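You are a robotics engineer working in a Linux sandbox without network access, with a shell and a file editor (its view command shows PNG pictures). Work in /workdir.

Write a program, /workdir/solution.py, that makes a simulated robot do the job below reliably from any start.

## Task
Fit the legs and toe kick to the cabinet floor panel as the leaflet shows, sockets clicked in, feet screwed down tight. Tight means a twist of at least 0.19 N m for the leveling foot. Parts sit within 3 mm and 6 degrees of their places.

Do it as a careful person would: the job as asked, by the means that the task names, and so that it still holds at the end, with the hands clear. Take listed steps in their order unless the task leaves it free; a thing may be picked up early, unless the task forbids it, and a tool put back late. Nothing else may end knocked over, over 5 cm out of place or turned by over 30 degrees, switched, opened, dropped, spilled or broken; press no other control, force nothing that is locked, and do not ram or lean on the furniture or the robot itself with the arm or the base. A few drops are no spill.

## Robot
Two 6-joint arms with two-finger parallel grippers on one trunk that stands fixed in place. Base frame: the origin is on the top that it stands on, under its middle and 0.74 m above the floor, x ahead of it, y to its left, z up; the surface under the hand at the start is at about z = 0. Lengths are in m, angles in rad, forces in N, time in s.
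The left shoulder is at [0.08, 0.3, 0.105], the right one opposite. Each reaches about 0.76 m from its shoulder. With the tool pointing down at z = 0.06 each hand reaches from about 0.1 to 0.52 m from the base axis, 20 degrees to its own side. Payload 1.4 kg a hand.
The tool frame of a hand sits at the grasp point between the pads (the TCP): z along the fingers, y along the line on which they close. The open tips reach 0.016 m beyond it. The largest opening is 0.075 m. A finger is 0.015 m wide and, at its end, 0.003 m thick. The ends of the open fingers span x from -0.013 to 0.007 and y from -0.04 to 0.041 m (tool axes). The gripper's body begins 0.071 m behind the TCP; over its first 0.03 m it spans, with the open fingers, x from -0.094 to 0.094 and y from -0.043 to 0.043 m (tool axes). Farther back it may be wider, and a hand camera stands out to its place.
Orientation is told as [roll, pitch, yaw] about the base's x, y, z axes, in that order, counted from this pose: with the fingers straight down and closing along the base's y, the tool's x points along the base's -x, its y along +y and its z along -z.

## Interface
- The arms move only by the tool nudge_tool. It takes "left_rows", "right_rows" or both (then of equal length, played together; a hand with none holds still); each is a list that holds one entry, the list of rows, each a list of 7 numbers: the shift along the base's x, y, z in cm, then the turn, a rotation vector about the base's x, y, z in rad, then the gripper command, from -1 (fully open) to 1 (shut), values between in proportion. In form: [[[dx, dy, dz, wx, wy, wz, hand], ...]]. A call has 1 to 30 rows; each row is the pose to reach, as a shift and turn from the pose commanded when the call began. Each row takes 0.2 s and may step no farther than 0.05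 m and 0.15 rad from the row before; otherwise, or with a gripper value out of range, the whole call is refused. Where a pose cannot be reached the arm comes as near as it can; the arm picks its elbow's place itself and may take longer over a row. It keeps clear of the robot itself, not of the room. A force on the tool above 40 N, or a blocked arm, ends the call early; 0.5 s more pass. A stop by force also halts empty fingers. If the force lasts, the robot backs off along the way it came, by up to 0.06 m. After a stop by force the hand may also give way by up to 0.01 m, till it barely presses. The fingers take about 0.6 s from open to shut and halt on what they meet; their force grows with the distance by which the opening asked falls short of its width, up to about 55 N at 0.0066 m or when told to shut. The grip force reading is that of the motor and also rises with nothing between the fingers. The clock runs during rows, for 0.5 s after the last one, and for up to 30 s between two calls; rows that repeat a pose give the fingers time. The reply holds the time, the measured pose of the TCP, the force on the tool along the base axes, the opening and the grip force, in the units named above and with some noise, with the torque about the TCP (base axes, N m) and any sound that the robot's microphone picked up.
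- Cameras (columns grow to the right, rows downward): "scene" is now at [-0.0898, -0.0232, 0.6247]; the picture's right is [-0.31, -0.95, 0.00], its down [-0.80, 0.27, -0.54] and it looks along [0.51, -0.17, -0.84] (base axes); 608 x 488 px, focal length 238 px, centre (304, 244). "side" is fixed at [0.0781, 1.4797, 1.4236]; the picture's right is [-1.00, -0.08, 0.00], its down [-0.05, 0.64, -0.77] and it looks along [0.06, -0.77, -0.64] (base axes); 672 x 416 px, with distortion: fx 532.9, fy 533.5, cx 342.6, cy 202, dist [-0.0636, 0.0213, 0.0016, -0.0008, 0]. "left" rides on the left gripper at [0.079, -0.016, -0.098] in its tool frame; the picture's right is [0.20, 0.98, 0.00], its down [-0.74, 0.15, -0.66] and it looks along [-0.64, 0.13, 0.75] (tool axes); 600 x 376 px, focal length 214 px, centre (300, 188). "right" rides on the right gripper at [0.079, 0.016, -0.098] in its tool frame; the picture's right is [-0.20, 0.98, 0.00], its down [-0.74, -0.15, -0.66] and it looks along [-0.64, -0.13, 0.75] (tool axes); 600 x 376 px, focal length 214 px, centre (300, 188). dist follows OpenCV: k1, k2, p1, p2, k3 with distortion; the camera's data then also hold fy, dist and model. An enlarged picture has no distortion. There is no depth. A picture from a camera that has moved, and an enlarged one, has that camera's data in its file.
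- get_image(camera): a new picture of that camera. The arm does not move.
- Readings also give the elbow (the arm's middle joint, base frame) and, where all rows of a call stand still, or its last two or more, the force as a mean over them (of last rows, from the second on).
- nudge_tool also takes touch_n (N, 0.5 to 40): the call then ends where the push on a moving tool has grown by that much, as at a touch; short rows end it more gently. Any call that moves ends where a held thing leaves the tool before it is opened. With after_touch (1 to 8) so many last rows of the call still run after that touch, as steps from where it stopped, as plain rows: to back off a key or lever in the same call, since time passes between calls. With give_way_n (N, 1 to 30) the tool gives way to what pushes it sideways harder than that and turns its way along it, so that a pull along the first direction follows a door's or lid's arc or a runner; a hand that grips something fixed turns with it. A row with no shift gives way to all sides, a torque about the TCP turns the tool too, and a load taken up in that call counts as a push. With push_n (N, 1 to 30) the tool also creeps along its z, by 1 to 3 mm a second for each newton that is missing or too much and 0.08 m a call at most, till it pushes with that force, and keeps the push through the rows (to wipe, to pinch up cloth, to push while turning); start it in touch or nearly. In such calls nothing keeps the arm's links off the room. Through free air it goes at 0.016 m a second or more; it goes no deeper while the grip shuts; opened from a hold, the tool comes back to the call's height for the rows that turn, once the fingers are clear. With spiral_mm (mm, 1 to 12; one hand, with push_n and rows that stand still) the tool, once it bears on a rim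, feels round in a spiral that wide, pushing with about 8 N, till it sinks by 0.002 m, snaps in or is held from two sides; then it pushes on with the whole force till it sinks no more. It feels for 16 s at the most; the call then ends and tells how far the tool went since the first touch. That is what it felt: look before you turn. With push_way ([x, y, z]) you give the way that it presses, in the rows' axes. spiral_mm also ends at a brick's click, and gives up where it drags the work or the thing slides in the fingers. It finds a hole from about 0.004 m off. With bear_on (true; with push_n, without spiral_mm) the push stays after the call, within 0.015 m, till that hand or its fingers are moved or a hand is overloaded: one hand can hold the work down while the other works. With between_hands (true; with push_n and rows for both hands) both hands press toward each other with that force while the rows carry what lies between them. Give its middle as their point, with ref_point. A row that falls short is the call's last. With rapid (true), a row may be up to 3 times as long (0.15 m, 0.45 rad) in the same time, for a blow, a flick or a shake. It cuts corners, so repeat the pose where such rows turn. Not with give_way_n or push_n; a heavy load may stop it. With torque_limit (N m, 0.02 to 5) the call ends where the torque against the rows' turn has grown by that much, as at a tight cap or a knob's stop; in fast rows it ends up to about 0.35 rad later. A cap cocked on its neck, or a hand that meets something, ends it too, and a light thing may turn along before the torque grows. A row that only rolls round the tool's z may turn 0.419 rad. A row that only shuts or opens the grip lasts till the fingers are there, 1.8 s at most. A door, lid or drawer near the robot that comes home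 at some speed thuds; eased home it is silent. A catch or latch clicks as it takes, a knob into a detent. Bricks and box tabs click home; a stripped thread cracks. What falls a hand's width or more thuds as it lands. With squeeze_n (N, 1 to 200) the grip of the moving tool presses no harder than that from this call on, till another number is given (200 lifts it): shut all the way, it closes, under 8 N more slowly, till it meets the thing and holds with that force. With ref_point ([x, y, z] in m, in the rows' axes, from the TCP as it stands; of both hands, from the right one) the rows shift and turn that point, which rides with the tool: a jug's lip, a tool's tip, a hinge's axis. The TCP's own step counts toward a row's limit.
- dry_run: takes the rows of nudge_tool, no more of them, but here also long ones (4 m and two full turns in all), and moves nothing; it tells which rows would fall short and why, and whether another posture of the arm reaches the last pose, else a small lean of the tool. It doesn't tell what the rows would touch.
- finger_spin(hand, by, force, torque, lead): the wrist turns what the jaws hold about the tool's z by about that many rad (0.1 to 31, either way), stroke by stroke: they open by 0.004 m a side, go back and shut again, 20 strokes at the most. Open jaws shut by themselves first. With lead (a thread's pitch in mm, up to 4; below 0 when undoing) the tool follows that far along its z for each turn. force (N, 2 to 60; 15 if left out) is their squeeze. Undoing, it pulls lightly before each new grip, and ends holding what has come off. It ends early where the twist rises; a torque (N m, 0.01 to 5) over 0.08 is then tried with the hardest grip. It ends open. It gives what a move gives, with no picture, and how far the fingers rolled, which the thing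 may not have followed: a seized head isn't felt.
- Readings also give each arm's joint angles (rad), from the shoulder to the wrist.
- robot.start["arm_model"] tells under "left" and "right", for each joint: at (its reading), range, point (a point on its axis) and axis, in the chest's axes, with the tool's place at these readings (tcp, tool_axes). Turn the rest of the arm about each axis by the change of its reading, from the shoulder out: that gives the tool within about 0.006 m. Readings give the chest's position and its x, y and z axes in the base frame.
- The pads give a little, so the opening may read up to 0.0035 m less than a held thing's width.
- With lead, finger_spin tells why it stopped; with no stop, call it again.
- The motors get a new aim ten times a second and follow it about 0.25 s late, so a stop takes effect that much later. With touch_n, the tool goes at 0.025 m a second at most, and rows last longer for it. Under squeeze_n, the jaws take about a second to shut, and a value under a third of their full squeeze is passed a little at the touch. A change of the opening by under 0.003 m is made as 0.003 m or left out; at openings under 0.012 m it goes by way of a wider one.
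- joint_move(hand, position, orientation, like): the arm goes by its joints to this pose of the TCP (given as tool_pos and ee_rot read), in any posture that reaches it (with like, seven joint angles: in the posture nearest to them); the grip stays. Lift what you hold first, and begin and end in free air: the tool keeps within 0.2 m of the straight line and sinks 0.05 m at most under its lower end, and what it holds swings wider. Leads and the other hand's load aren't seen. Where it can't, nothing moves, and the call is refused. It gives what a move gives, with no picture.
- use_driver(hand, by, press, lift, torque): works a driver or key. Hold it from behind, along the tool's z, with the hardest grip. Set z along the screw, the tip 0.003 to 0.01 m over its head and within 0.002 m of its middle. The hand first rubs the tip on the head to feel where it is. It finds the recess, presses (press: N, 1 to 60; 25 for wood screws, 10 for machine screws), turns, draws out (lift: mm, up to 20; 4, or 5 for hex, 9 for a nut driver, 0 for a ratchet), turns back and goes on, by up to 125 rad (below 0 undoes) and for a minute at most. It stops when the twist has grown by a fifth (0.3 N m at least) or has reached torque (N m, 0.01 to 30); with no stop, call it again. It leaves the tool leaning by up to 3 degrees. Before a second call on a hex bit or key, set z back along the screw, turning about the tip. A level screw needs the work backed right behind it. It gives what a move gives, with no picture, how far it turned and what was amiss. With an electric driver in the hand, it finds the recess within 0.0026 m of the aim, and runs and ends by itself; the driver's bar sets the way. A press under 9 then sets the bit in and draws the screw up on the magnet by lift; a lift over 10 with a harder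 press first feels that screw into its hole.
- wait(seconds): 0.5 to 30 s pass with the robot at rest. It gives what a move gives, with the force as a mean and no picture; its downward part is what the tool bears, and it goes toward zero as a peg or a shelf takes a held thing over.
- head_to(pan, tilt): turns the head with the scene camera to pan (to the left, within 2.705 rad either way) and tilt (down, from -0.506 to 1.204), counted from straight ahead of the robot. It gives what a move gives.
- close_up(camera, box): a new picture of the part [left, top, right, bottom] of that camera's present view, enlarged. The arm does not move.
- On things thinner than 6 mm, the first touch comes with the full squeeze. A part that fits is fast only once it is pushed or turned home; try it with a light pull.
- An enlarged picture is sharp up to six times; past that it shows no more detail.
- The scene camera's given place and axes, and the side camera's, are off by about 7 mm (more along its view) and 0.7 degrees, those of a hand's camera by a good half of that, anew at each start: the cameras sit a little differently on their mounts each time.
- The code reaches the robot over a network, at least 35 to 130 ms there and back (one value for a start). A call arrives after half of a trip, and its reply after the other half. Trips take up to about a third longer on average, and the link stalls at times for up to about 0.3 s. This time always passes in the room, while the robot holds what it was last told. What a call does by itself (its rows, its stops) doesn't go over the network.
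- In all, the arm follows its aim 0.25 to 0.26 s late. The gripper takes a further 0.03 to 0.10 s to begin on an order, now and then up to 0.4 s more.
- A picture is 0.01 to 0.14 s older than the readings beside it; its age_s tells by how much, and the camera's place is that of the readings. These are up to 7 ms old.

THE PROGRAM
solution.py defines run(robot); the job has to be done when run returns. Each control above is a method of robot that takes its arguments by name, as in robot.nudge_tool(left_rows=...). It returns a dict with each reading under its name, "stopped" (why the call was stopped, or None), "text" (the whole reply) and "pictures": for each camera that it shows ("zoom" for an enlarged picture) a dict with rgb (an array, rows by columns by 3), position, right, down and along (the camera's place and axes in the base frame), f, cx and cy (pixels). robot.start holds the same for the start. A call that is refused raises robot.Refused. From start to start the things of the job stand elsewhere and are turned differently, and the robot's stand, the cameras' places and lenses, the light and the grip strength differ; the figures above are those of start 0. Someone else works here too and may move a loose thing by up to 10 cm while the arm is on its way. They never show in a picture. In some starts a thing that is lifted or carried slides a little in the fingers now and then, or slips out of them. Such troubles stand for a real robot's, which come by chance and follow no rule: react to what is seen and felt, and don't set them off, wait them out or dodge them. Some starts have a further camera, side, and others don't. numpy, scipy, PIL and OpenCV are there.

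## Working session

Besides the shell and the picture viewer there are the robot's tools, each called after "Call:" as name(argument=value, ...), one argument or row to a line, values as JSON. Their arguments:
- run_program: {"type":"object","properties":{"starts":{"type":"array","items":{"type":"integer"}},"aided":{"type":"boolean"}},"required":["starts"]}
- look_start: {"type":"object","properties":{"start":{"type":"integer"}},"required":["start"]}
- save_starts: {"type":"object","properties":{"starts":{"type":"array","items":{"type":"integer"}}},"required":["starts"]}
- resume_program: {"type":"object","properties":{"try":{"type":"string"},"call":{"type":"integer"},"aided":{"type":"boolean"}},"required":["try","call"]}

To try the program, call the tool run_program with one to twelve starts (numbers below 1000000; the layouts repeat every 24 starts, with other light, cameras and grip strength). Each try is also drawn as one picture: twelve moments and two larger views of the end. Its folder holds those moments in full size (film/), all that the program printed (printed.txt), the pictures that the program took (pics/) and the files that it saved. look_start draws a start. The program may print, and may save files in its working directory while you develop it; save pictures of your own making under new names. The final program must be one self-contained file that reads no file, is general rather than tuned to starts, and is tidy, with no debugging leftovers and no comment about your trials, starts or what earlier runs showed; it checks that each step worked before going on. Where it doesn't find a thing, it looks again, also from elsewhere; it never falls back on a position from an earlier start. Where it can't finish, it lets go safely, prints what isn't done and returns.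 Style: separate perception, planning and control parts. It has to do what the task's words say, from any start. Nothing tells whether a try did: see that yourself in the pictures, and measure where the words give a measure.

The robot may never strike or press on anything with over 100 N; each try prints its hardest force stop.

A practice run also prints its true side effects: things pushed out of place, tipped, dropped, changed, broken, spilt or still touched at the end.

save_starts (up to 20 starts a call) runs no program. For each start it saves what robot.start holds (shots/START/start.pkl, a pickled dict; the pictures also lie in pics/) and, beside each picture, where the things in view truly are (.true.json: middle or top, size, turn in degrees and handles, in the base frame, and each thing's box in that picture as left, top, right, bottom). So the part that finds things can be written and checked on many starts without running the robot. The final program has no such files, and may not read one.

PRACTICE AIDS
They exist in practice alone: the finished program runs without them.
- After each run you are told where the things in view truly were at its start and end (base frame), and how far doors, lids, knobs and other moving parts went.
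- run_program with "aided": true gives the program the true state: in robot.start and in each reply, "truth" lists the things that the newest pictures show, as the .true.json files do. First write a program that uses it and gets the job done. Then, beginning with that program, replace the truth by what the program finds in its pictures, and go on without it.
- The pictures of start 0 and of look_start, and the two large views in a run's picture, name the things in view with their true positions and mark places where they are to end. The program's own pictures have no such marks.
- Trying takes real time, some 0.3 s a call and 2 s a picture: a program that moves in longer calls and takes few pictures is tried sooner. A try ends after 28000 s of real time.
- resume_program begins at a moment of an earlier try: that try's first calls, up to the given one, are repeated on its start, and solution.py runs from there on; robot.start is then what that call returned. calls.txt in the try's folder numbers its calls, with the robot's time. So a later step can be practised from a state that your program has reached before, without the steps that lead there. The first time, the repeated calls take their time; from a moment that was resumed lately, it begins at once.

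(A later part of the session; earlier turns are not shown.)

```bash
cd /workdir; cat src/65_grips.py src/70_control.py
```

```text
# ======================================================================================
# Planning: grips and hand-overs
# ======================================================================================

GRIP_STEP = 10 * DEG
LEANS = np.arange(-40, 41, 10) * DEG


def jaw_opening(kind):
    return min(MAX_OPENING, kind.width + (0.016 if kind is CLIP else 0.024))


def grips_on(kind):
    """Tool poses in the part's frame, by turn about its axis and by lean, and what each costs in itself."""
    turns = np.array([-90, 90]) * DEG if kind is BOARD else np.arange(0, 2 * np.pi - 1e-6, GRIP_STEP)
    leaning = pose(rot(np.outer(LEANS, Y)) @ TOOL_DOWN) @ shift(*-PAD)
    grips = shift(z=kind.grip_height) @ spin(turns)[:, None] @ leaning
    spheres = hand_spheres(kind.width + 0.004)
    gaps = (kind.shape.distance(apply(grips, spheres[:, :3])) - spheres[:, 3]).min(axis=-1)
    if kind is CLIP:
        spheres = np.vstack([hand_spheres(opening) for opening in np.linspace(kind.width, jaw_opening(kind), 4)])
        slot = Shape(kind.shape.solids[1:])
        gaps = np.minimum(gaps, (slot.distance(apply(grips, spheres[:, :3])) - spheres[:, 3]).min(axis=-1) - 5 * MM)
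    return grips, np.where(gaps > 0, (LEANS / (25 * DEG)) ** 2, np.inf)


GRIPS = {kind: grips_on(kind) for kind in KINDS if kind.width}


def pose_costs(space, tools, rise, committed=False):
    """How awkward it is to come straight down to each of these tool poses; infinite if it can't be done.

    A hand that is committed to its grip may use the reserve that was planned in.
    """
    least_slack, least_gap = (0.02, -4 * MM) if committed else (0.06, 1 * MM)
    flat = tools.reshape(-1, 4, 4)
    postures = space.arm.postures(raised(flat, np.array([[0], [0.5], [1]]) * rise))
    slack = space.arm.chain.slack(postures).min(axis=0)
    refused = remoteness(postures[0], space.refusals)
    costs, reached = np.full(len(flat), np.inf), (slack > least_slack) & (refused > 0.08)
    if reached.any():
        gaps = space.clearances(postures[:, reached].reshape(-1, 6)).reshape(3, reached.sum(), -1).min(axis=0)
        cramped = np.sum(np.maximum(0, 1 - gaps / 0.02) ** 2, axis=1)
        strained = np.maximum(0, 1 - slack[reached] / 0.45) ** 2 + np.maximum(0, 1 - refused[reached] / 0.4)
        effort = remoteness(postures[2, reached], space.arm.angles)
        costs[reached] = np.where(gaps.min(axis=1) > least_gap, 4 * cramped + 3 * strained + 0.5 * effort, np.inf)
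    return costs.reshape(tools.shape[:-2])


def is_hidden(space, tools, point):
    """For each tool pose, whether something stands between the hand's camera and the point."""
    eyes = (tools @ space.arm.mount.value)[..., None, :3, 3]
    line = (point + np.linspace(0.1, 0.8, 12)[:, None] * (eyes - point)).reshape(-1, 12, 3)
    gaps = [space.gap(shape, frame, line, np.zeros(12)) for shape, frame in space.bodies]
    return (np.min(gaps, axis=0) < 4 * MM).reshape(tools.shape[:-2])


def grip_costs(scene, hand, thing, frame, any_turn=False):
    """The cost of each grip on a part at this pose; with any_turn, at the best of the poses that look the same."""
    kind, (grips, _) = thing.kind, GRIPS[thing.kind]
    space = Space(scene, hand, jaw_opening(kind), but=[thing], alone=True)
    costs = pose_costs(space, frame @ grips, kind.rise) + scene.random.uniform(0, scene.whim, grips.shape[:2])
    if any_turn:
        stride = int(round(kind.period / (2 * np.pi) * len(grips)))
        costs = np.min([np.roll(costs, k, axis=0) for k in range(0, len(grips), stride)], axis=0)
        return costs if thing.spin_known or kind is CLIP else (costs + np.minimum(costs, 20).mean(axis=0)) / 2
    return costs + 2.5 * is_hidden(space, raised(frame @ grips, kind.rise), apply(frame, kind.shape.middle)[0])


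class Carry:
    """One hand takes a part with this grip and brings it to the goal: its seat if final, else a stop on the way."""

    def __init__(self, hand, thing, grip, goal, cost, final):
        self.hand, self.thing, self.grip, self.goal, self.cost, self.final = hand, thing, grip, goal, cost, final
        self.tools = [goal @ grip] if thing.held else [thing.frame @ grip, goal @ grip]
        self.pushes = [0] * (len(self.tools) - 1) + [thing.kind.forces[0] if final else 0]


def cheapest(plans):
    return min((plan for plan in plans if plan and np.isfinite(plan.cost)), key=lambda plan: plan.cost, default=None)


def best_grip(kind, costs):
    grips, own = GRIPS[kind]
    return grips.reshape(-1, 4, 4)[np.argmin(costs + own)], np.min(costs + own)


def plan_arrival(scene, hand, thing, grip, goals, final, cost=0.0):
    """The carry to the handiest of these goals, with any turn that leaves the part looking the same."""
    goals = np.reshape(goals, (-1, 1, 4, 4)) @ spin(np.arange(0, 2 * np.pi - 1e-6, thing.kind.period))
    space = Space(scene, hand, jaw_opening(thing.kind), but=[thing], alone=True)
    costs = pose_costs(space, goals @ grip, thing.kind.rise, committed=thing.held)
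    return Carry(hand, thing, grip, goals.reshape(-1, 4, 4)[costs.argmin()], cost, final) if np.isfinite(costs).any() else None


def plan_carry(scene, hand, thing, goal, final=True):
    if thing.held:
        return plan_arrival(scene, hand, thing, inverse(thing.pose.value), goal, final)
    costs = grip_costs(scene, hand, thing, thing.frame)
    if np.isfinite(costs).any():
        grip, cost = best_grip(thing.kind, costs + grip_costs(scene, hand, thing, goal, any_turn=True))
        return cheapest([plan_arrival(scene, hand, thing, grip, goal, final, cost)])
    return None


def free_spots(scene, thing, hands):
    """Places on the table or the panel where a part can stand clear of all else, the handiest first."""
    spots = np.array(list(itertools.product(np.arange(0.1, 0.5, 0.02), np.arange(-0.5, 0.5, 0.02), [0.0])))
    on_panel = apply(inverse(scene.panel.frame), spots)
    over = np.all(abs(on_panel[:, :2]) < (0.12 - 0.03, 0.19 - 0.03), axis=1)
    over &= length(on_panel[:, None, :2] - HOLES).min(axis=1) > 0.055
    spots[over, 2] = PANEL_TOP
    bodies = scene.bodies(but=[thing]) + [(MAST, pose())] + [(ARM_BASE, arm.base.value) for arm in scene.arms.values()]
    room = np.min([np.where(over & (shape is PANEL.shape), 1.0, shape.distance(apply(inverse(frame), spots + 0.01 * Z)))
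                   for shape, frame in bodies], axis=0)
    reach = np.max([length(spots[:, :2] - scene.arms[hand].chain.base) for hand in hands], axis=0)
    order = np.argsort(np.maximum(reach, 0.3) - np.minimum(room, 0.09))
    return apart([shift(*spot) for spot in spots[order][room[order] > 0.055][:150]], 0.035)


def plan_hand_over(scene, thing, goal):
    """A carry to a stop from which a hand, most often the other one, can take the part on to the goal."""
    own = GRIPS[thing.kind][1]
    takes = {hand: grip_costs(scene, hand, thing, thing.frame) for hand in HANDS}
    gives = {hand: grip_costs(scene, hand, thing, goal, any_turn=True) + own for hand in HANDS}
    options = []
    for first, second in itertools.product(HANDS, HANDS):
        if np.isinf(takes[first]).all() or np.isinf(gives[second]).all():
            continue
        for spot in free_spots(scene, thing, (first, second))[:4]:
            puts, retakes = (grip_costs(scene, hand, thing, spot) for hand in (first, second))
            for k in range(len(own)):
                onward = (np.roll(retakes, -k, axis=0) + gives[second]).min()
                stop = spot @ spin(2 * np.pi * k / len(own))
                grip, cost = best_grip(thing.kind, takes[first] + np.roll(puts, -k, axis=0))
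                options.append(Carry(first, thing, grip, stop, 3 + max(cost, onward) + 0.3 * min(cost, onward), final=False))
    return cheapest(options)


class Drag:
    """Shut fingers reach into a clip's ring with this grip, and slide it along the run to where it has more room."""

    OPENING = 0.012

    def __init__(self, hand, thing, grip, run, cost):
        self.hand, self.thing, self.grip, self.run, self.cost = hand, thing, grip, run, cost
        self.tools, self.pushes = [thing.frame @ grip, shift(*run) @ thing.frame @ grip], [0, 0]


def plan_drag(scene, clip):
    tips = pose(rot(np.outer(LEANS[abs(LEANS) < 25 * DEG], Y)) @ TOOL_DOWN) @ shift(z=-FINGER_TIP)
    grips = (shift(z=0.011) @ spin(np.arange(0, 360, 20) * DEG)[:, None] @ tips).reshape(-1, 4, 4)
    skin, options = apply(clip.frame, clip.shape.skin()), []
    for hand, run in itertools.product(HANDS, ring(0.045, 0, 12)):
        swept = skin + np.linspace(0, 1, 5)[:, None, None] * run
        gaps = np.array([shape.distance(apply(inverse(frame), swept)).min(axis=1) for shape, frame in scene.bodies([clip])])
        if np.all(gaps > np.minimum(gaps[:, :1], 0.01) - 1 * MM):
            space, tools = Space(scene, hand, Drag.OPENING, but=[clip], alone=True), clip.frame @ grips
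            costs = sum(pose_costs(space, shift(*at) @ tools, CLIP.rise) for at in (0 * run, run))
            costs += 3 * (1 - abs(grips[:, 2, 2])) / 0.06 + 10 * np.sum(np.maximum(0, 1 - gaps[:, -1] / 0.06) ** 2)
            options.append(Drag(hand, clip, grips[costs.argmin()], run, costs.min()))
    return cheapest(options)


def is_hemmed_in(scene, thing):
    return min((grip_costs(scene, hand, thing, thing.frame) + GRIPS[thing.kind][1]).min() for hand in HANDS) > 7 + scene.whim


def plan_fitting(scene, things, goal):
    """The best first carry, or drag, for bringing one of these parts to the goal."""
    if all(thing.kind is CLIP and is_hemmed_in(scene, thing) for thing in things):
        drag = cheapest(plan_drag(scene, thing) for thing in things)
        if drag:
            return drag
    direct = cheapest(plan_carry(scene, hand, thing, goal) for hand in HANDS for thing in things)
    if direct and direct.cost < 11:
        return direct
    nearest = sorted(things, key=lambda thing: length(thing.frame[:3, 3] - goal[:3, 3]))
    hand_overs = filter(None, (plan_hand_over(scene, thing, goal) for thing in nearest if thing.kind is not BOARD))
    return cheapest([direct, next(hand_overs, None)])


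def plan_putting_down(scene, hand, thing):
    """A carry that takes a held part, gripped as it is, to a free spot."""
    stops = np.array(free_spots(scene, thing, [hand])[:12])[:, None] @ spin(np.arange(0, thing.kind.period, 20 * DEG))
    return plan_arrival(scene, hand, thing, inverse(thing.pose.value), stops, final=False)


class Strokes:
    """A hand screws a foot down by turning through these grips, again and again."""

    def __init__(self, hand, foot, grips, cost):
        self.hand, self.grip, self.sweep, self.cost = hand, grips[0], (len(grips) - 1) * GRIP_STEP, cost
        self.tools, self.pushes = foot @ grips[[0, len(grips) // 2, -1]], [0, 0, 0]


def plan_strokes(scene, foot):
    grips, own = GRIPS[FOOT]
    frame, options = foot.frame @ shift(z=-THREAD_LENGTH), []
    for hand in HANDS:
        space = Space(scene, hand, MAX_OPENING, but=[foot], alone=True)
        costs = pose_costs(space, frame @ grips, THREAD_LENGTH + 0.02) + own
        for first, leaning in np.argwhere(np.isfinite(costs)):
            turns = (first - np.arange(len(grips))) % len(grips)
            turns = turns[:np.isinf(costs[turns, leaning]).argmax()]
            for count in range(4, len(turns) + 1):
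                cost = np.sum(0.3 * costs[turns[:count], leaning] / count) + 60 / count
                options.append(Strokes(hand, frame, grips[turns[:count], leaning], cost))
    return cheapest(options)


# ======================================================================================
# Control: one arm
# ======================================================================================

USUAL_TRAIL = np.r_[3 * MM * Z, 0, 0, 0]
TRAIL_STEP = np.repeat([8 * MM, 1.5 * DEG], 3)


class Arm:
    """Moves one arm.  Its joints are springs with friction: they trail their aims, and push as far as these lead."""

    STIFFNESS = np.array([80, 80, 80, 10, 10, 10])
    SHAKE = np.outer([1, 0, -0.8, 0, 0.6, 0, -0.4, 0], [0.010, 0, 0, 0, 0.018, 0.016])

    def __init__(self, robot, scene, hand):
        self.robot, self.scene, self.hand, self.model = robot, scene, hand, scene.arms[hand]
        self.chain, self.aim = self.model.chain, self.model.angles
        self.grip, self.load, self.heard, self.adrift = -1.0, None, "", False
        self.trail, self.twist = USUAL_TRAIL, 0.0

    def take(self, reply):
        rotation = Rotation.from_euler("xyz", reply[self.hand + "_ee_rot"]).as_matrix() @ TOOL_DOWN
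        self.model.read(self.chain.backward(pose(rotation, reply[self.hand + "_tool_pos"])))
        self.model.opening, self.twist = reply[self.hand + "_width"], reply[self.hand + "_ft_torque"][2]
        self.heard += " ".join(line for line in reply["text"].splitlines() if line.startswith("heard"))
        self.reply = reply  #DEV

    def rows(self, aims):
        steps = difference(self.chain.forward(aims), self.chain.forward(self.aim)) * np.repeat([100, 1], 3)
        return {self.hand + "_rows": [np.c_[steps, np.full(len(steps), self.grip)].tolist()]}

    def can_reach(self, tool, rise, force):
        """Asks the robot, where the hand gets near its body, whether it will come down to this pose and push there."""
        postures = self.model.postures(raised(tool, np.array([0, -0.02, rise])))
        postures = np.vstack([postures, self.pushing(tool, 1.1 * force)]) if force else postures
        space = Space(self.scene, self.hand, MAX_OPENING, alone=True)
        for posture in postures[space.own_gap(*arm_spheres(self.model, postures, space.on_tool)) < 0.025]:
            if "no clear posture" in self.robot.dry_run(**self.rows(np.linspace(self.aim, posture, 9)[1:]))["text"]:
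                self.scene.refusals[self.hand].append(postures[0])
                note("REFUSED", self.hand, tool[:3, 3], postures[0])  #DEV
                return False
        return True

    def send(self, aims, grip=None):
        """Plays a row for each aim, and more where the step to it is too long."""
        aims, self.grip = self.spaced(aims, 0.045, at_least=1), self.grip if grip is None else grip
        for batch in np.array_split(aims, 1 + (len(aims) - 1) // 30):
            reply = self.robot.nudge_tool(**self.rows(batch))
            self.take(reply)
            note_move(self, None)  #DEV
            short = re.search(r"out of reach.*?\(row (\d+): (.*?);", reply["text"])
            if reply["stopped"]:
                self.aim, self.adrift = self.model.angles, True
                raise Stopped(reply["stopped"])
            if short:
                self.aim, self.adrift = np.vstack([self.aim, batch])[int(short[1]) - 1:][:2].mean(axis=0), True
                self.scene.refusals[self.hand].append(self.model.angles)
                raise Stopped(short[2])
            self.aim = batch[-1]

    def anchor(self):
        """Rows count from the pose last commanded.  After a stop that is unknown, so this commands one outright."""
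        angles, tool = self.model.angles, self.chain.forward(self.model.angles)
        orientation = Rotation.from_matrix(tool[:3, :3] @ TOOL_DOWN).as_euler("xyz")
        with contextlib.suppress(self.robot.Refused):
            self.take(self.robot.joint_move(hand=self.hand, position=tool[:3, 3].tolist(),
                                            orientation=orientation.tolist(), like=np.insert(angles, 2, 0.0).tolist()))
            self.aim, self.adrift = angles, False
            note_move(self, "ANCHOR")  #DEV

    def spaced(self, aims, pace, at_least=0):
        """Aims along straight moves of the joints through these, with the tool going at most so far in a row."""
        fine = np.vstack([self.aim] + [np.linspace(a, b, 9)[1:] for a, b in zip([self.aim, *aims], aims)])
        tools = self.chain.forward(fine)
        steps = difference(tools[1:], tools[:-1])
        rows = np.maximum(length(steps[:, :3]) / pace, length(steps[:, 3:]) / 0.135).reshape(-1, 8) + 1e-9
        if at_least:
            rows *= np.ceil(rows.sum(axis=1, keepdims=True)) / rows.sum(axis=1, keepdims=True)
        rows = np.r_[0, np.cumsum(rows)]
        marks = np.linspace(0, rows[-1], 1 + max(1, int(np.ceil(rows[-1] - 1e-6))))[1:]
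        return np.transpose([np.interp(marks, rows, joint) for joint in fine.T])

    def postures(self, tools):
        postures = self.model.postures(tools)
        if not np.isfinite(postures).all() or self.chain.slack(postures).min() < -0.1:
            raise Setback("out of reach")
        return postures

    def travel(self, goal, extra=(), opening=None):
        """Goes round the obstacles to a posture."""
        space = Space(self.scene, self.hand, max(self.model.opening, opening or 0), self.load, extra=extra, slide=SLIDE)
        for via in space.path(goal, self.scene.random):
            self.send(self.spaced([via], 0.035), None if opening is None else grip_command(opening))
        if self.adrift:
            self.anchor()

    def move(self, tool, pace=0.015):
        """Moves the tool straight to a pose."""
        start = self.model.frame
        step = difference(tool, start)
        shares = np.linspace(0, 1, 2 + int(length(step[:3]) / 0.015 + length(step[3:]) / 0.2))[1:]
        self.send(self.spaced(self.postures(nudged(start, np.outer(shares, step))), pace))

    def rise(self, height):
        self.move(raised(self.model.frame, height))

    def get_clear(self):
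        """Rises, as far as the arm can, till the hand and its load are off everything."""
        heights = np.arange(0, 0.081, 0.008)
        postures = self.model.postures(raised(self.model.frame, heights))
        gaps = Space(self.scene, self.hand, self.model.opening, self.load, alone=True).clearances(postures).min(axis=1)
        reachable = np.minimum.accumulate(self.chain.slack(postures)) > 0
        best = np.argmax(np.minimum(gaps, 0.012) * reachable + reachable + (gaps < 0.012) * 0.01 * heights)
        if best:
            self.rise(heights[best] + 2 * MM)

    def descend(self, tool, height=0.02, free=True):
        """Comes straight down on a pose from so high above it, and returns by how much it missed.

        A fading shake at the top frees the joints that hardly turn on the way down.  If the way is free, how far
        the tool trails is learnt for the next time.
        """
        aimed = nudged(tool, -self.trail)
        way = self.postures(raised(aimed, np.linspace(height, 0, 2 + int(height / 0.008))))
        below = (aimed[2, 3] + height - self.model.frame[2, 3]) > 0.008
        lift = [self.postures(raised(self.model.frame, 0.008))] if below else []
        self.send(np.vstack([*lift, way[0], way[0] + self.SHAKE, way[1:]]))
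        miss = difference(self.model.frame, tool)
        learnt = free * np.clip(np.repeat([0.7, 0.5], 3) * miss, -TRAIL_STEP, TRAIL_STEP)
        self.trail = np.clip(self.trail + learnt, -2 * TRAIL_STEP, 2 * TRAIL_STEP)
        return miss

    def lower(self, tool):
        """Carries a downward stroke on to a pose."""
        heights = np.linspace(self.model.frame[2, 3] - tool[2, 3], 0, 5)[1:]
        self.send(self.postures(raised(nudged(tool, -self.trail), heights)))

    def pushing(self, tools, force, sideways=np.zeros(3)):
        """Aims at which the tool, held at these poses, pushes down with this force and so much sideways."""
        postures = self.postures(tools)
        tool, axes, joints = self.chain.frames(postures)
        levers = np.cross(axes, apply(tool, [self.load.pose.value[:3, 3] if self.load else PAD]) - joints)
        push = sideways - np.multiply.outer(force, Z)
        return postures + (levers @ push[..., None])[..., 0] / self.STIFFNESS

    def holds(self, kind):
        return -5 * MM < self.model.opening - kind.width < 2.5 * MM

    def set_grip(self, command):
        self.send(np.array([self.aim] * 2), command)

    def look(self, zoom_on=None):
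        """A picture from this hand's camera; enlarged, if points in the room are given to zoom on."""
        if zoom_on is None:
            return View(self.scene, self.hand, self.robot.get_image(camera=self.hand)["pictures"][self.hand])
        whole = self.robot.start["pictures"][self.hand]
        size = np.array(whole["rgb"].shape[1::-1])
        points = apply(inverse(self.model.frame @ self.model.mount.value), zoom_on)
        pixels = points[:, :2] / points[:, 2:] * whole["f"] + (whole["cx"], whole["cy"])
        half = size / 2 * np.clip(((np.ptp(pixels, axis=0) + 20) / size).max(), 0.3, 1.0)
        middle = np.clip((pixels.min(axis=0) + pixels.max(axis=0)) / 2, half, size - half)
        box = np.r_[middle - half, middle + half].astype(int).tolist()
        return View(self.scene, self.hand, self.robot.close_up(camera=self.hand, box=box)["pictures"]["zoom"])


def grip_command(opening):
    return float(np.clip(1 - 2 * opening / MAX_OPENING, -1, 1))
```

```bash
cd /workdir; cat src/75_joints.py dev/hooks.py
```

```text
# ======================================================================================
# Control: making the joints
# ======================================================================================

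JOLT = variances(0.3 * MM, 0.3 * MM, 0, 0, 0, 0.1 * DEG)


class Joint:
    """Puts the part that an arm holds over a seat into it."""

    BEATS = np.arange(24)
    SWELL = np.r_[np.linspace(0.2, 1, 20), 0.8, 0.4, 0, 0]
    CIRCLING = np.c_[np.cos(1.05 * BEATS), np.sin(1.05 * BEATS), 0 * BEATS]
    STIR = 2.6 * SWELL[:, None] * CIRCLING
    WAG = 2.5 * DEG * np.outer(SWELL * np.sin(0.65 * BEATS), Z)
    ROCK = 2.5 * DEG * SWELL[::-1, None] * CIRCLING

    def __init__(self, arm, seat, turn, look):
        self.arm, self.part, self.seat, self.turn, self.look = arm, arm.load, seat, turn, look

    @property
    def home(self):
        return self.arm.scene.panel.frame @ self.seat.on_panel @ self.turn

    @property
    def height(self):
        return self.part.frame[2, 3] - self.home[2, 3]

    @property
    def offset(self):
        return (self.part.frame[:3, 3] - self.home[:3, 3]) * (1, 1, 0)

    @property
    def sunk(self):
        note("   at", 1e3 * difference(self.part.frame, raised(self.home, self.seat.depth)))  #DEV
        return self.seat.depth - self.height

    def tool(self, height, offset=np.zeros(3), turn=np.zeros(3)):
        """The tool's poses with the part so high over its place, and shifted and turned."""
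        steps = np.broadcast_arrays(offset + np.multiply.outer(height, Z), turn)
        return nudged(self.home, np.concatenate(steps, axis=-1)) @ inverse(self.part.pose.value)

    def rehearse(self):
        """Makes the downward stroke just short of the rim till the arm hits its mark, and looks from there."""
        for _ in range(3):
            miss = self.arm.descend(self.tool(self.seat.depth + 6 * MM))
            if length(miss[:2]) < 1.1 * MM and abs(miss[2]) < 1.5 * MM:
                break
        self.look()

    def stir(self, offset, force):
        self.arm.send(self.arm.pushing(self.tool(self.height - 1 * MM, offset, self.WAG), force, self.STIR))
        self.arm.scene.panel.loosen(4 * JOLT)

    def enter(self, aside):
        """Sets the part on the opening and, unless it sinks in at once, stirs it about there under a light push."""
        arm = self.arm
        arm.descend(self.tool(self.seat.depth - self.seat.lead_in, aside), self.seat.lead_in + 0.02, free=False)
        arm.scene.panel.loosen(JOLT)
        if self.sunk < 4.8 * MM:
            arm.send(arm.pushing(self.tool(self.height - np.array([0, 1, 2, 2]) * MM, self.offset), np.array([3, 5, 5, 5])))
        if self.sunk < 3.8 * MM:
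            self.stir(aside, 5.0)
        return self.sunk > 2.4 * MM

    def line_up(self):
        """The clips leave the board free along its length: it is eased up and down till it is right there too."""
        for _ in range(4):
            if abs(self.offset @ self.home[:3, 1]) > 0.8 * MM and self.height < 6 * MM:
                self.arm.descend(self.tool(3 * MM), 0.010)
                self.arm.lower(self.tool(0.0))
                note("   lined up", 1e3 * self.offset)  #DEV

    def press(self, force):
        arm = self.arm
        arm.heard = ""
        with contextlib.suppress(Stopped):
            arm.lower(self.tool(0.0))
            arm.send(arm.pushing(self.tool(np.zeros(8)), force * np.array([2, 4, 6, 7, 8, 8, 8, 8]) / 8))
            note("   true", true_near(self.part.kind, self.home[:3, 3]))  #DEV
            if "snap" in arm.heard:  # it may have clicked in askew, so it is rocked flat
                arm.send(arm.pushing(self.tool(0.0, turn=self.ROCK), 0.8 * force))
            note("   true", true_near(self.part.kind, self.home[:3, 3]))  #DEV
            arm.send(arm.pushing(self.tool(np.zeros(3)), force * np.array([3, 2, 1]) / 4))
        arm.send(arm.postures(self.tool(np.zeros(2), self.offset)))
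        note("   pushed", force, 1e3 * difference(self.part.frame, self.home), arm.heard)  #DEV

    def push_home(self):
        """Pushes the part ever harder, as long as it is in its opening.  Returns whether it went home."""
        for force in self.part.kind.forces:
            self.press(force)
            if "snap" in self.arm.heard if self.seat.clicks else self.height < 3.5 * MM:
                return True
            self.look()
            if length(self.offset * self.seat.guided) > 3 * MM or self.sunk < 2 * MM:
                break
            if self.height < 1.3 * MM and lean(self.part.frame) < 3 * DEG:
                return True
            self.stir(np.zeros(3), 6.0)
        return False

    def make(self):
        for attempt in range(5):
            self.rehearse()
            if self.enter(attempt * 0.35 * MM * (spin(2.4 * attempt) @ np.r_[X, 0])[:3]) and self.push_home():
                return self.line_up() if self.part.kind is BOARD else None
            self.arm.rise(self.sunk + 0.012)
            if self.arm.adrift:
                self.arm.anchor()
            self.look()
        raise DeadEnd(f"the {self.part.kind.name} doesn't go in")


class Thread:
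    """Screws a foot down its stud stroke by stroke, in short steps near the end, till the wrist feels it tight."""

    TIGHT = 0.28
    GAP = 0.072

    def __init__(self, arm, foot, strokes):
        self.arm, self.foot, self.grip, self.sweep = arm, foot, strokes.grip, strokes.sweep
        self.running, self.strained = [0.12], 0.0

    @property
    def height(self):
        return self.foot.pose.value[2, 3] - (FLANGE_TOP + POST_SHOULDER)

    def tools(self, angles):
        """The tool's poses so far into a stroke."""
        upright = pose(self.arm.scene.panel.frame[:3, :3], self.foot.frame[:3, 3])
        return upright @ spin(-angles) @ self.grip

    def turn(self, start, end):
        """Turns the gripped foot on, and returns by how much the twist exceeds that of a running thread."""
        angles = np.linspace(start, end, 1 + int(np.ceil((end - start) / 0.13)))[1:]
        self.arm.send(self.arm.pushing(raised(self.tools(angles), -angles * THREAD_PITCH / (2 * np.pi)), 2.0))
        excess = self.arm.twist - np.median(self.running)
        if excess < 0.1:
            self.running.append(self.arm.twist)
        self.strained = self.strained + end - start if excess > 0.7 * self.TIGHT else 0.0
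        note("   turned", round(end, 2), "h %.1f" % (1e3 * self.height), self.arm.twist, round(excess, 2), self.arm.heard)  #DEV
        return excess

    def stroke(self):
        """Returns the angle that the foot was turned by, and whether it is tight."""
        far = self.height - self.sweep * THREAD_PITCH / (2 * np.pi) > 1.5 * MM
        angle, step = 0.0, self.sweep if far else 0.2
        while angle < self.sweep - 1e-6:
            start, angle = angle, min(self.sweep, angle + step)
            needed = self.TIGHT if self.strained else 1.3 * self.TIGHT  # one reading alone may be noise
            excess = self.turn(start, angle)
            if excess > needed or self.strained > 0.5:
                return angle, True
            step = float(np.clip(self.TIGHT + 0.03 - excess, 0.06, 0.2))
        return angle, False

    def tighten(self):
        arm = self.arm
        for _ in range(int(45 / self.sweep)):
            arm.set_grip(1.0)
            if not arm.holds(FOOT):
                raise Setback("the fingers missed the foot")
            angle, tight = self.stroke()
            arm.send(arm.postures(self.tools(np.array([angle] * 2))), grip_command(self.GAP))
            self.foot.pose.value = raised(self.foot.pose.value, -angle * THREAD_PITCH / (2 * np.pi))
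            self.foot.loosen(variances(0.2 * MM, 0.2 * MM, 0.7 * MM, 0, 0, 0))
            arm.scene.panel.loosen(JOLT)
            arm.send(arm.spaced(arm.postures(self.tools(np.linspace(angle, 0, 9))), 0.035))
            arm.look().track_all()
            note("   foot", tight, 1e3 * self.height)  #DEV
            if tight and self.height < 3 * MM:
                return
            if tight:
                raise Setback("the foot jams before it is down")
        raise Setback("the foot doesn't get tight")

# ---------------- dev hooks ----------------
import pickle, time
class DEVS: out=None; truth=[]; n=0; draw=None; t0=time.time(); log=None
class Logged:
    def __init__(s,robot):
        s.r=robot; s.start=robot.start; s.Refused=robot.Refused; DEVS.t0=time.time()
        DEVS.log=open('log.pkl','wb'); DEVS.out=open('out.txt','w'); s.dump('start',{},robot.start,0)
        np.set_printoptions(precision=2,suppress=True,linewidth=190)
    def dump(s,name,kw,r,dt):
        d=dict(r); d['pictures']={c:{k:(v if k!='rgb' else cv2.imencode('.jpg',v,[1,97,cv2.IMWRITE_JPEG_SAMPLING_FACTOR,cv2.IMWRITE_JPEG_SAMPLING_FACTOR_444])[1]) for k,v in p.items()} for c,p in (r.get('pictures') or {}).items()}
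        if r.get('truth'): DEVS.truth=r['truth']
        pickle.dump((DEVS.n,name,kw,d,dt),DEVS.log); DEVS.log.flush()
    def __getattr__(s,name):
        if name.startswith('__') or name=='r': raise AttributeError(name)
        def f(**kw):
            t=time.time(); DEVS.n+=1; r=getattr(s.r,name)(**kw); s.dump(name,kw,r,time.time()-t); return r
        return f
def note(*a): print("[%d %.0fs]"%(DEVS.n,time.time()-DEVS.t0),*a,file=DEVS.out,flush=True)
NAMES={'floor panel':('base floor','cabinet floor panel')}
def truth_of(kind,frame):
    c=apply(frame,kind.shape.middle)[0]
    ts=[t for t in DEVS.truth if t['name'] in NAMES.get(kind.name,(kind.name,))]
    if not ts: return ''
    t=min(ts,key=lambda t:length(np.array(t['centre'])-c))
    return 'err %s yaw %.1f tilt %s/%.1f'%(np.round(1e3*(c-t['centre']),1),wrapped(heading(frame)/DEG-90-t['yaw'],min(180,kind.period/DEG)),t.get('tilt'),lean(frame)/DEG)
def note_fit(tag,view,thing,m,extra,frame=None):
    if m is None: return note('   ',tag,thing.kind.name,None)
    W=view.camera@m.frame
    if tag!='try' or m.quality>0.35: note('   ',tag,thing.kind.name,'q %.2f n %d s %.1f'%(m.quality,m.count,m.surprise),'d %.2f'%length(m.frame[:3,3]),np.round(1e3*W[:3,3]).astype(int),extra,truth_of(thing.kind,W))
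    if DEVS.draw: DEVS.draw(tag,view,thing,m,extra)
def note_scene(scene):
    note('missing',[t.kind.name for t in scene.missing()])
def note_move(arm,opt):
    r=arm.reply; h=arm.hand
    note('  move',h,'t %.1f'%r['t'],'tool',np.round(1e3*arm.model.frame[:3,3],1),'lead',np.round(1e3*(arm.aim-arm.model.angles)).astype(int),'F',r[h+'_contact_force'],'T',r[h+'_ft_torque'],'w',r[h+'_width'],opt or '',('STOP '+r['stopped'][11:75]) if r['stopped'] else '',*[l for l in r['text'].split('\n') if not l.startswith(('left','right','chest','head','t:','stopped','truth'))])
POST_STAND,BOARD_STAND=STANDS[POST],STANDS[BOARD]
def _names():
    g=globals(); d={id(v):k for k,v in g.items() if isinstance(v,(type,Kind,Shape)) and getattr(v,'__module__',None)==Kind.__module__}
    return d
def checkpoint(job,**more):
    names=_names()
    class P(pickle.Pickler):
        def persistent_id(s,o):
            if isinstance(o,Logged): return 'ROBOT'
            if isinstance(o,Picture): return 'PICTURE'
            return names.get(id(o))
    with open('ck_%d.pkl'%DEVS.n,'wb') as f: P(f).dump((job,more,DEVS.n,job.arms['left'].robot.start['pictures']['left']['f']))
    note('checkpoint',DEVS.n,list(more))
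def restore(robot,run,n):
    start=pickle.load(open('/workdir/runs/%s/log.pkl'%run,'rb'))[3]
    for p in start['pictures'].values(): p['rgb']=cv2.imdecode(p['rgb'],1)
    class R:
        def __getattr__(s,k): return start if k=='start' else getattr(robot,k)
    lg=Logged(R())
    class U(pickle.Unpickler):
        def persistent_load(s,k): return lg if k=='ROBOT' else Picture.of(start['pictures']['right']) if k=='PICTURE' else globals()[k]
    job,more,DEVS.n,_=U(open('/workdir/runs/%s/ck_%d.pkl'%(run,n),'rb')).load()
    return job,more
def wrench(arm):
    h=arm.hand; W=np.r_[arm.reply[h+'_contact_force'],arm.reply[h+'_ft_torque']]
    tool,axes,joints=arm.chain.frames(arm.model.angles); J=np.c_[np.cross(axes,tool[:3,3]-joints),axes]
    return J@W
def true_near(kind,p):
    ts=[t for t in DEVS.truth if t['name'] in NAMES.get(kind.name,(kind.name,))]
    return min(ts,key=lambda t:length(np.array(t['centre'])-p)) if ts else None
def refresh(job):
    old=job.seats; job.seats=leaflet_seats()
    for a,b in zip(old,job.seats): b.part,b.done,b.unchecked_by=a.part,a.done,getattr(a,'unchecked_by',None)
def go_on(robot,run,n):
    job,more=restore(robot,run,n); refresh(job)
    for seat in job.seats:
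        if not seat.done:
            if not job.persist(lambda: job.complete(seat)): break
    job.persist(job.withdraw,4); print([s.kind.name for s in job.seats if not s.done])
```

```bash
cd /workdir; cat src/80_job.py
```

```text
# ======================================================================================
# The job
# ======================================================================================

class Seat:
    """Where a part belongs: on the panel at this offset, or at this offset from the part in another seat.

    It slides in by the depth, of which the lead-in is tried without feeling.
    """

    def __init__(self, kind, offset, depth, under=None, lead_in=7 * MM, clicks=False):
        self.kind, self.offset, self.depth, self.under, self.lead_in = kind, offset, depth, under, lead_in
        self.clicks, self.part, self.unchecked_by, self.done = clicks, None, None, False
        self.guided = X if kind is BOARD else X + Y

    @property
    def on_panel(self):
        return self.offset if self.under is None else self.under.part.pose.value @ self.offset

    def holds(self, off):
        """Whether a part that is off its place by this step counts as fitted.  The board's weight tips it outward."""
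        if self.kind is BOARD:
            return np.all(abs(off) < np.r_[np.array([4, 1.4, 6]) * MM, np.array([2, 6, 1.5]) * DEG])
        turned_away = self.kind is CLIP and abs(off[5]) > 3.5 * DEG
        return self.clicks or length(off[:3]) < 2.5 * MM and length(off[3:5]) < 4 * DEG and not turned_away


def leaflet_seats():
    """The seats in the leaflet's order."""
    thread_top = POST_SHOULDER + THREAD_LENGTH
    sockets = [Seat(SOCKET, shift(*hole, PANEL_TOP - SOCKET_SPIGOT), SOCKET_SPIGOT, lead_in=2.5 * MM, clicks=True)
               for hole in HOLES]
    clips = [Seat(CLIP, shift(*hole, FLANGE_TOP), BARREL, lead_in=2.5 * MM) for hole in HOLES[:2]]
    posts = [Seat(POST, shift(z=SOCKET_FLANGE_TOP), BARREL, socket) for socket in sockets]
    board = Seat(BOARD, shift(HOLES[0][0] + CLIP_SLOT, 0, FLANGE_TOP + CLIP_FLOOR), CLIP_HEIGHT - CLIP_FLOOR)
    feet = [Seat(FOOT, shift(z=thread_top), POST_HEIGHT - thread_top, post) for post in posts]
    return sockets + clips + posts + [board] + feet


class Job:
    def __init__(self, robot):
        self.robot, self.scene, self.seats = robot, Scene(robot.start), leaflet_seats()
        self.arms = {hand: Arm(robot, self.scene, hand) for hand in HANDS}
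        self.carry, self.unsearched = None, np.ones(len(CELLS))
        for hand in HANDS:
            view = View(self.scene, hand, robot.start["pictures"][hand])
            view.calibrate_mount()
            view.balance_colours()
        self.picture = view.picture

    # ---- finding things

    def observe(self, arm, subject=None):
        """Takes a wide picture, refits what is known and looks for the rest.  Returns what was seen."""
        scene, view = self.scene, arm.look()
        seen = view.track_all(subject)
        for thing in seen:
            if thing is scene.panel and 2 <= thing.misses < 5:
                thing.loosen(9 * thing.leeway())
            elif thing.misses >= 2 and not thing.fitted and not thing.held:
                note("FORGET", thing.kind.name, thing.frame[:3, 3])  #DEV
                thing.forget()
        if scene.missing():
            self.unsearched[view.find_missing()] *= 0.2
        return seen

    def go_to_viewpoint(self, options):
        """Takes a hand to the best of these viewpoints that it can get to, and returns its arm."""
        for _, hand, posture in sorted(options, key=lambda option: -option[0])[:6]:
            arm = self.arms[hand]
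            self.scene.viewpoints[hand] = self.scene.viewpoints[hand][-5:] + [posture]
            with contextlib.suppress(Setback):
                self.make_way(arm)
                arm.travel(posture, extra=[(UNSEEN, pose())], opening=None if arm.load else MAX_OPENING)
                return arm
            arm.get_clear()
        raise Setback("no hand gets to a viewpoint")

    def look_over(self, wanted):
        """Observes with the hand that can see the most of the cells that it is wanted for."""
        options = [viewpoints_on_cells(self.scene, hand, self.picture, cells) for hand, cells in wanted.items()]
        return self.observe(self.go_to_viewpoint(itertools.chain(*options)))

    def look_at_ends(self, board):
        """Only its ends tell where the board is along its length.  Returns whether it was seen."""
        along, seen = np.r_[board.pose.value[:3, 1], 0, 0, 0], []
        board.loosen(np.outer(along, along) * (4 * MM) ** 2)
        for turn in (0, np.pi):
            options = [viewpoints_on_end(self.scene, hand, self.picture, board.frame @ spin(turn)) for hand in HANDS]
            if any(options):
                arm = self.go_to_viewpoint(itertools.chain(*options))
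                self.observe(arm, board)
            if any(options) and board.known:
                view = arm.look(zoom_on=apply(board.frame @ spin(turn), BOARD_END.corners))
                seen.append(view.track_all(board)[board])
        return any(seen)

    def survey(self, enough, tries):
        """Looks over the table from ever new viewpoints till enough() is known."""
        reach = {hand: length(CELLS[:, :2] - self.scene.arms[hand].chain.base) for hand in HANDS}
        shared = np.all([distance < 0.55 for distance in reach.values()], axis=0)
        ahead = np.clip(0.3 + CELLS[:, 0] / 0.15, 0.1, 1) * np.clip((0.75 - abs(CELLS[:, 1])) / 0.3, 0, 1)
        self.unsearched[:] = 1.0
        for _ in range(tries):
            if enough():
                return
            wanted = ahead * (1.0 + shared) * self.unsearched * self.scene.likely_cells()
            while self.scene.glimpses:
                thing, frame = self.scene.glimpses.popitem()
                wanted += 8.0 * (not thing.known) * (abs(thing.shape.distance(apply(inverse(frame), CELLS))) < 0.05)
            self.look_over({hand: wanted * (reach[hand] < 0.6) for hand in HANDS})
            note_scene(self.scene)  #DEV

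    def calibrate(self):
        """Finds the panel and has each hand look at it from several sides, which tells the errors of both arms."""
        panel, untaught = self.scene.panel, self.scene.estimate.save()
        self.survey(lambda: panel.known, 12)
        seen = []
        for hand in 3 * HANDS:
            if panel.known:
                on_panel = PANEL.shape.distance(apply(inverse(panel.frame), CELLS)) < 0.02
                seen.append(self.look_over({hand: 1.0 * on_panel}).get(panel))
        note("calibrated", seen)  #DEV
        self.scene.calibrated = seen.count(True) >= 4 and seen.count(False) <= 1
        if not self.scene.calibrated:
            panel.forget()
            self.scene.estimate.restore(untaught)
            raise Setback("the panel can't be found")

    def take_stock(self):
        """Finds everything before a hand goes low, since what isn't known can't be kept clear of."""
        self.survey(lambda: not self.scene.missing(), 14)
        if self.scene.missing():
            raise Setback(f"the {self.scene.missing()[0].kind.name} can't be found")

    def inspect(self, arm, thing, closely=True):
        """Looks at a part that the hand is about to take."""
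        seen = self.observe(arm, thing).get(thing, False)
        if thing.known and (closely or seen is False):
            view = arm.look(zoom_on=apply(thing.frame, thing.kind.shape.corners))
            seen = view.track(thing) or seen
            if seen and thing.kind in (SOCKET, CLIP):
                view.find_spin(thing)
        if seen is False and not thing.fitted:
            thing.forget()
            raise Setback(f"the {thing.kind.name} is not where it was")
        if thing.kind is CLIP and not thing.spin_known:
            raise Setback(f"the picture doesn't tell how the {thing.kind.name} is turned")

    def look_at_load(self, arm):
        """Refits the held part, which may have slid in the fingers, and what lies below it."""
        thing = arm.load
        thing.loosen(0.12 ** 2 * thing.leeway())
        wide = self.observe(arm, thing)
        corners = apply(thing.frame, thing.shape.corners)
        view = arm.look(zoom_on=np.vstack([corners, corners - 0.03 * Z]))
        if (view.track_all(thing)[thing] or wide[thing]) is False and not view.track(thing, leeway=2.5):
            raise Setback(f"the {thing.kind.name} doesn't sit in the fingers as it did")
        if not thing.spin_known:
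            view.find_spin(thing)
        if not thing.spin_known:
            raise Setback(f"the picture doesn't tell how the {thing.kind.name} is turned")
        if wide.get(self.scene.panel) is False:
            raise Setback("the panel is not where it was")

    # ---- carrying

    def park(self, arm):
        side = np.sign(arm.chain.base[1])
        posture = arm.model.postures(tool_over(arm.model, side * 50 * DEG, 0.2, 0.2, 20 * DEG))
        if length(arm.model.angles - posture) > 0.1:
            arm.travel(posture, extra=[(UNSEEN, pose())])

    def make_way(self, arm):
        self.park(next(other for other in self.arms.values() if other is not arm))

    def vetted(self, kind, planner, *arguments):
        """Plans anew till the robot agrees that it can get to the plan's poses."""
        for _ in range(25):
            plan = planner(self.scene, *arguments)
            if plan is None:
                break
            if all(self.arms[plan.hand].can_reach(tool, kind.rise, push) for tool, push in zip(plan.tools, plan.pushes)):
                return plan
        raise DeadEnd(f"no hand can do this with the {kind.name}")

    def pick(self, carry):
        arm, thing, kind = self.arms[carry.hand], carry.thing, carry.thing.kind
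        if kind is BOARD and thing.in_stand and not self.look_at_ends(thing):
            thing.forget()
            raise Setback(f"the {kind.name} is not where it was")
        self.make_way(arm)
        arm.travel(arm.postures(raised(thing.frame @ carry.grip, kind.rise)), opening=jaw_opening(kind))
        self.inspect(arm, thing)
        carry = self.vetted(kind, plan_carry, carry.hand, thing, carry.goal, carry.final)
        hover = raised(thing.frame @ carry.grip, kind.rise)
        if length(difference(hover, arm.model.frame) * np.repeat([1, 0.05], 3)) > 0.012:
            arm.travel(arm.postures(hover))
        arm.descend(raised(thing.frame @ carry.grip, 0.5 * kind.rise), 0.5 * kind.rise)
        self.inspect(arm, thing, closely=False)
        for _ in range(3):
            miss = arm.descend(thing.frame @ carry.grip, 0.5 * kind.rise)
            note("pick miss", 1e3 * miss, 1e3 * arm.trail)  #DEV
            if length(miss[:2]) < 2 * MM and abs(miss[2]) < 2.2 * MM or miss[2] > 0.01:
                break
        if length(miss[:3]) > 5 * MM:
            raise Setback(f"the fingers don't get round the {kind.name}")
        arm.set_grip(1.0)
        note("gripped", arm.model.opening, kind.width)  #DEV
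        if not arm.holds(kind):
            thing.loosen(thing.leeway())
            raise Setback(f"the fingers missed the {kind.name}")
        if thing.in_stand:
            self.scene.empty_stands.append((STANDS[kind], thing.frame))
        thing.put(arm.model, centred(inverse(arm.model.frame) @ thing.frame, kind), np.zeros((6, 6)))
        thing.loosen(0.35 ** 2 * thing.leeway() + variances([0.4 * MM] * 3, [0.8 * DEG] * 3))
        arm.load, self.carry = thing, carry
        arm.rise(kind.rise + 3 * MM)

    def bring_over(self, arm, goal):
        """Brings the held part over the pose that goal() gives.  Returns the turn with which it is to go there."""
        thing = arm.load
        self.make_way(arm)
        if not thing.spin_known:
            self.look_at_load(arm)
        carry = self.vetted(thing.kind, plan_carry, arm.hand, thing, goal())
        turn = inverse(goal()) @ carry.goal
        arm.travel(arm.postures(raised(carry.goal, thing.kind.rise) @ carry.grip))
        self.look_at_load(arm)
        return turn

    def let_go(self, arm, parent, frame, spread):
        thing = arm.load
        arm.load = self.carry = None
        thing.put(parent, frame, spread)
        arm.set_grip(grip_command(jaw_opening(thing.kind)))
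        arm.rise(thing.kind.rise + 3 * MM)

    def set_down(self, arm, stop):
        thing = arm.load
        turn = self.bring_over(arm, lambda: stop)
        arm.descend(raised(stop @ turn, 8 * MM) @ inverse(thing.pose.value))
        arm.descend(raised(stop @ turn, -3 * MM) @ inverse(thing.pose.value), free=False)
        self.let_go(arm, None, shift(*thing.frame[:2, 3], stop[2, 3]) @ spin(heading(thing.frame)), lying(1.5 * MM, 2 * DEG))

    def drag(self, plan):
        arm, clip = self.arms[plan.hand], plan.thing
        self.make_way(arm)
        arm.set_grip(grip_command(plan.OPENING))
        arm.travel(arm.postures(raised(plan.tools[0], CLIP.rise)))
        self.inspect(arm, clip)
        tool = pose(plan.tools[0][:3, :3], (clip.frame @ plan.grip)[:3, 3])
        arm.descend(raised(tool, 0.02))
        arm.descend(tool)
        arm.move(shift(*1.25 * plan.run) @ tool, pace=0.005)
        clip.put(None, shift(*plan.run) @ clip.frame, lying(6 * MM, 2 * DEG))
        clip.spin_known = False
        arm.move(shift(*plan.run) @ tool)
        arm.rise(CLIP.rise)
        self.inspect(arm, clip)

    # ---- assembling

    def fetch(self, seat):
        """Gets a part for the seat into a hand that can bring it there."""
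        scene = self.scene
        for _ in range(6):
            if self.carry and self.carry.final:
                return
            if self.carry:
                self.set_down(self.arms[self.carry.hand], self.carry.goal)
            self.survey(lambda: scene.panel.known and scene.loose(seat.kind), 14)
            if not (scene.panel.known and scene.loose(seat.kind)):
                raise Setback(f"the {seat.kind.name if scene.panel.known else 'panel'} can't be found")
            goal = scene.panel.frame @ seat.on_panel
            in_the_way = [thing for thing in scene.loose(seat.kind) if length(thing.frame[:2, 3] - goal[:2, 3]) < 0.045]
            try:
                carry = self.vetted(seat.kind, plan_fitting, in_the_way or scene.loose(seat.kind), goal)
            except DeadEnd:
                for thing in scene.loose(seat.kind):
                    thing.forget()
                raise
            if isinstance(carry, Drag):
                note("DRAG", carry.hand, carry.thing.frame[:3, 3], carry.run, carry.cost, rotvec(carry.tools[0][:3, :3] @ TOOL_DOWN) / DEG)  #DEV
                self.drag(carry)
                continue
            note("CARRY", carry.hand, seat.kind.name, carry.thing.frame[:3, 3], carry.goal[:3, 3], carry.final, carry.cost, rotvec(carry.grip[:3, :3] @ TOOL_DOWN) / DEG)  #DEV
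            self.pick(carry)
        raise Setback(f"the {seat.kind.name} gets no nearer to its place")

    def fit(self, seat):
        panel = self.scene.panel
        self.fetch(seat)
        arm, thing = self.arms[self.carry.hand], self.carry.thing
        self.survey(lambda: panel.known, 14)
        turn = self.bring_over(arm, lambda: panel.frame @ seat.on_panel)
        Joint(arm, seat, turn, lambda: self.look_at_load(arm)).make()
        place, thing.fitted, seat.part, seat.unchecked_by = seat.on_panel @ turn, True, thing, arm
        if thing.kind is BOARD:
            tipped = nudged(place, np.r_[-1 * MM * Z, 3 * DEG * Y])
            self.let_go(arm, panel, tipped, variances(0.7 * MM, 0, 0.7 * MM, 0.2 * DEG, 1.5 * DEG, 0.2 * DEG))
        else:
            self.let_go(arm, panel, place, variances([0.5 * MM] * 3, [0.5 * DEG] * 2, 2 * DEG))

    def check(self, seat):
        """Looks whether a part that was let go sits in its place."""
        arm, thing = seat.unchecked_by, seat.part
        if thing.kind is BOARD:
            self.look_at_ends(thing)
        else:
            self.inspect(arm, thing, closely=thing.kind is CLIP)
        places = seat.on_panel @ spin(np.arange(0, 2 * np.pi - 1e-6, thing.kind.period))
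        off = min(difference(thing.pose.value, places), key=lambda step: abs(step[5]))
        note("FITTED", thing.kind.name, 1e3 * off)  #DEV
        seat.unchecked_by = None
        if not seat.holds(off):
            thing.fitted, seat.part = False, None
            raise Setback(f"the {thing.kind.name} doesn't sit in its place")

    def screw_down(self, seat):
        foot = seat.part
        foot.pose.value = shift(*foot.pose.value[:3, 3])
        strokes = self.vetted(FOOT, plan_strokes, foot)
        arm = self.arms[strokes.hand]
        thread = Thread(arm, foot, strokes)
        self.make_way(arm)
        arm.travel(arm.postures(raised(thread.tools(0.0), 0.02)), opening=thread.GAP)
        self.inspect(arm, foot, closely=False)
        arm.move(thread.tools(0.0))
        thread.tighten()
        arm.rise(0.022)

    def recover(self, put_down):
        """After a setback: gets each hand clear, and finds out whether it still holds its part."""
        for arm in self.arms.values():
            if arm.load and not arm.holds(arm.load.kind):
                note("LOST", arm.load.kind.name, arm.model.opening)  #DEV
                arm.load.forget()
                arm.load = self.carry = None
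            if not arm.load and arm.grip > 0.9:
                arm.set_grip(grip_command(arm.model.opening + 0.02))
            arm.trail = USUAL_TRAIL
            arm.get_clear()
            if arm.load and put_down and arm.load.kind is not BOARD:
                self.carry = self.vetted(arm.load.kind, plan_putting_down, arm.hand, arm.load)

    def persist(self, step, attempts=10):
        """Tries a step till it works, ever more ready to try it another way.  Returns whether it did."""
        stuck = False
        for attempt in range(attempts):
            try:
                if attempt:
                    self.recover(put_down=stuck or attempt % 3 == 0)
                self.scene.whim = 0.5 * attempt
                checkpoint(self)  #DEV
                step()
                return True
            except (Setback, self.robot.Refused, ArithmeticError, LookupError, TypeError, ValueError, cv2.error) as setback:
                note("SETBACK", setback, "" if isinstance(setback, Setback) else __import__("traceback").format_exc())  #DEV
                print(f"Setback: {str(setback)[:90]}")
                stuck = isinstance(setback, DeadEnd) and not stuck
        return False

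    def complete(self, seat):
        if seat.part is None:
            self.fit(seat)
        if seat.unchecked_by:
            self.check(seat)
        if seat.kind is FOOT:
            self.screw_down(seat)
        seat.done = True

    def assemble(self):
        if not self.persist(self.calibrate, 4):
            return
        self.persist(self.take_stock, 4)
        for seat in self.seats:
            if not self.persist(lambda: self.complete(seat)):
                return

    def withdraw(self):
        """Puts down what a hand still holds, and takes both hands away."""
        self.recover(put_down=True)
        if self.carry and not self.carry.final:
            self.set_down(self.arms[self.carry.hand], self.carry.goal)
        for arm in self.arms.values():
            self.park(arm)


def centred(frame, kind):
    """The pose in the tool's frame that a part takes when the closing pads square and centre it."""
    if kind is BOARD:
        normal = frame[:3, 0] * np.sign(frame[1, 0])
        turn = np.cross(normal, Y)
    else:
        turn = np.cross(frame[:3, 2], frame[:3, 2] * (1, 0, 1))
    held_at = apply(frame, kind.grip_height * Z)[0] * (1, 0, 1)
    return pose(rot(turn) @ frame[:3, :3], held_at) @ shift(z=-kind.grip_height)


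def run(robot):
    robot = Logged(robot)  #DEV
    job = Job(robot)
    job.assemble()
    job.persist(job.withdraw, 4)
    undone = [seat.kind.name for seat in job.seats if not seat.done]
    print("Not fitted: " + ", ".join(undone) if undone else "All parts are fitted and the feet are tight.")
```

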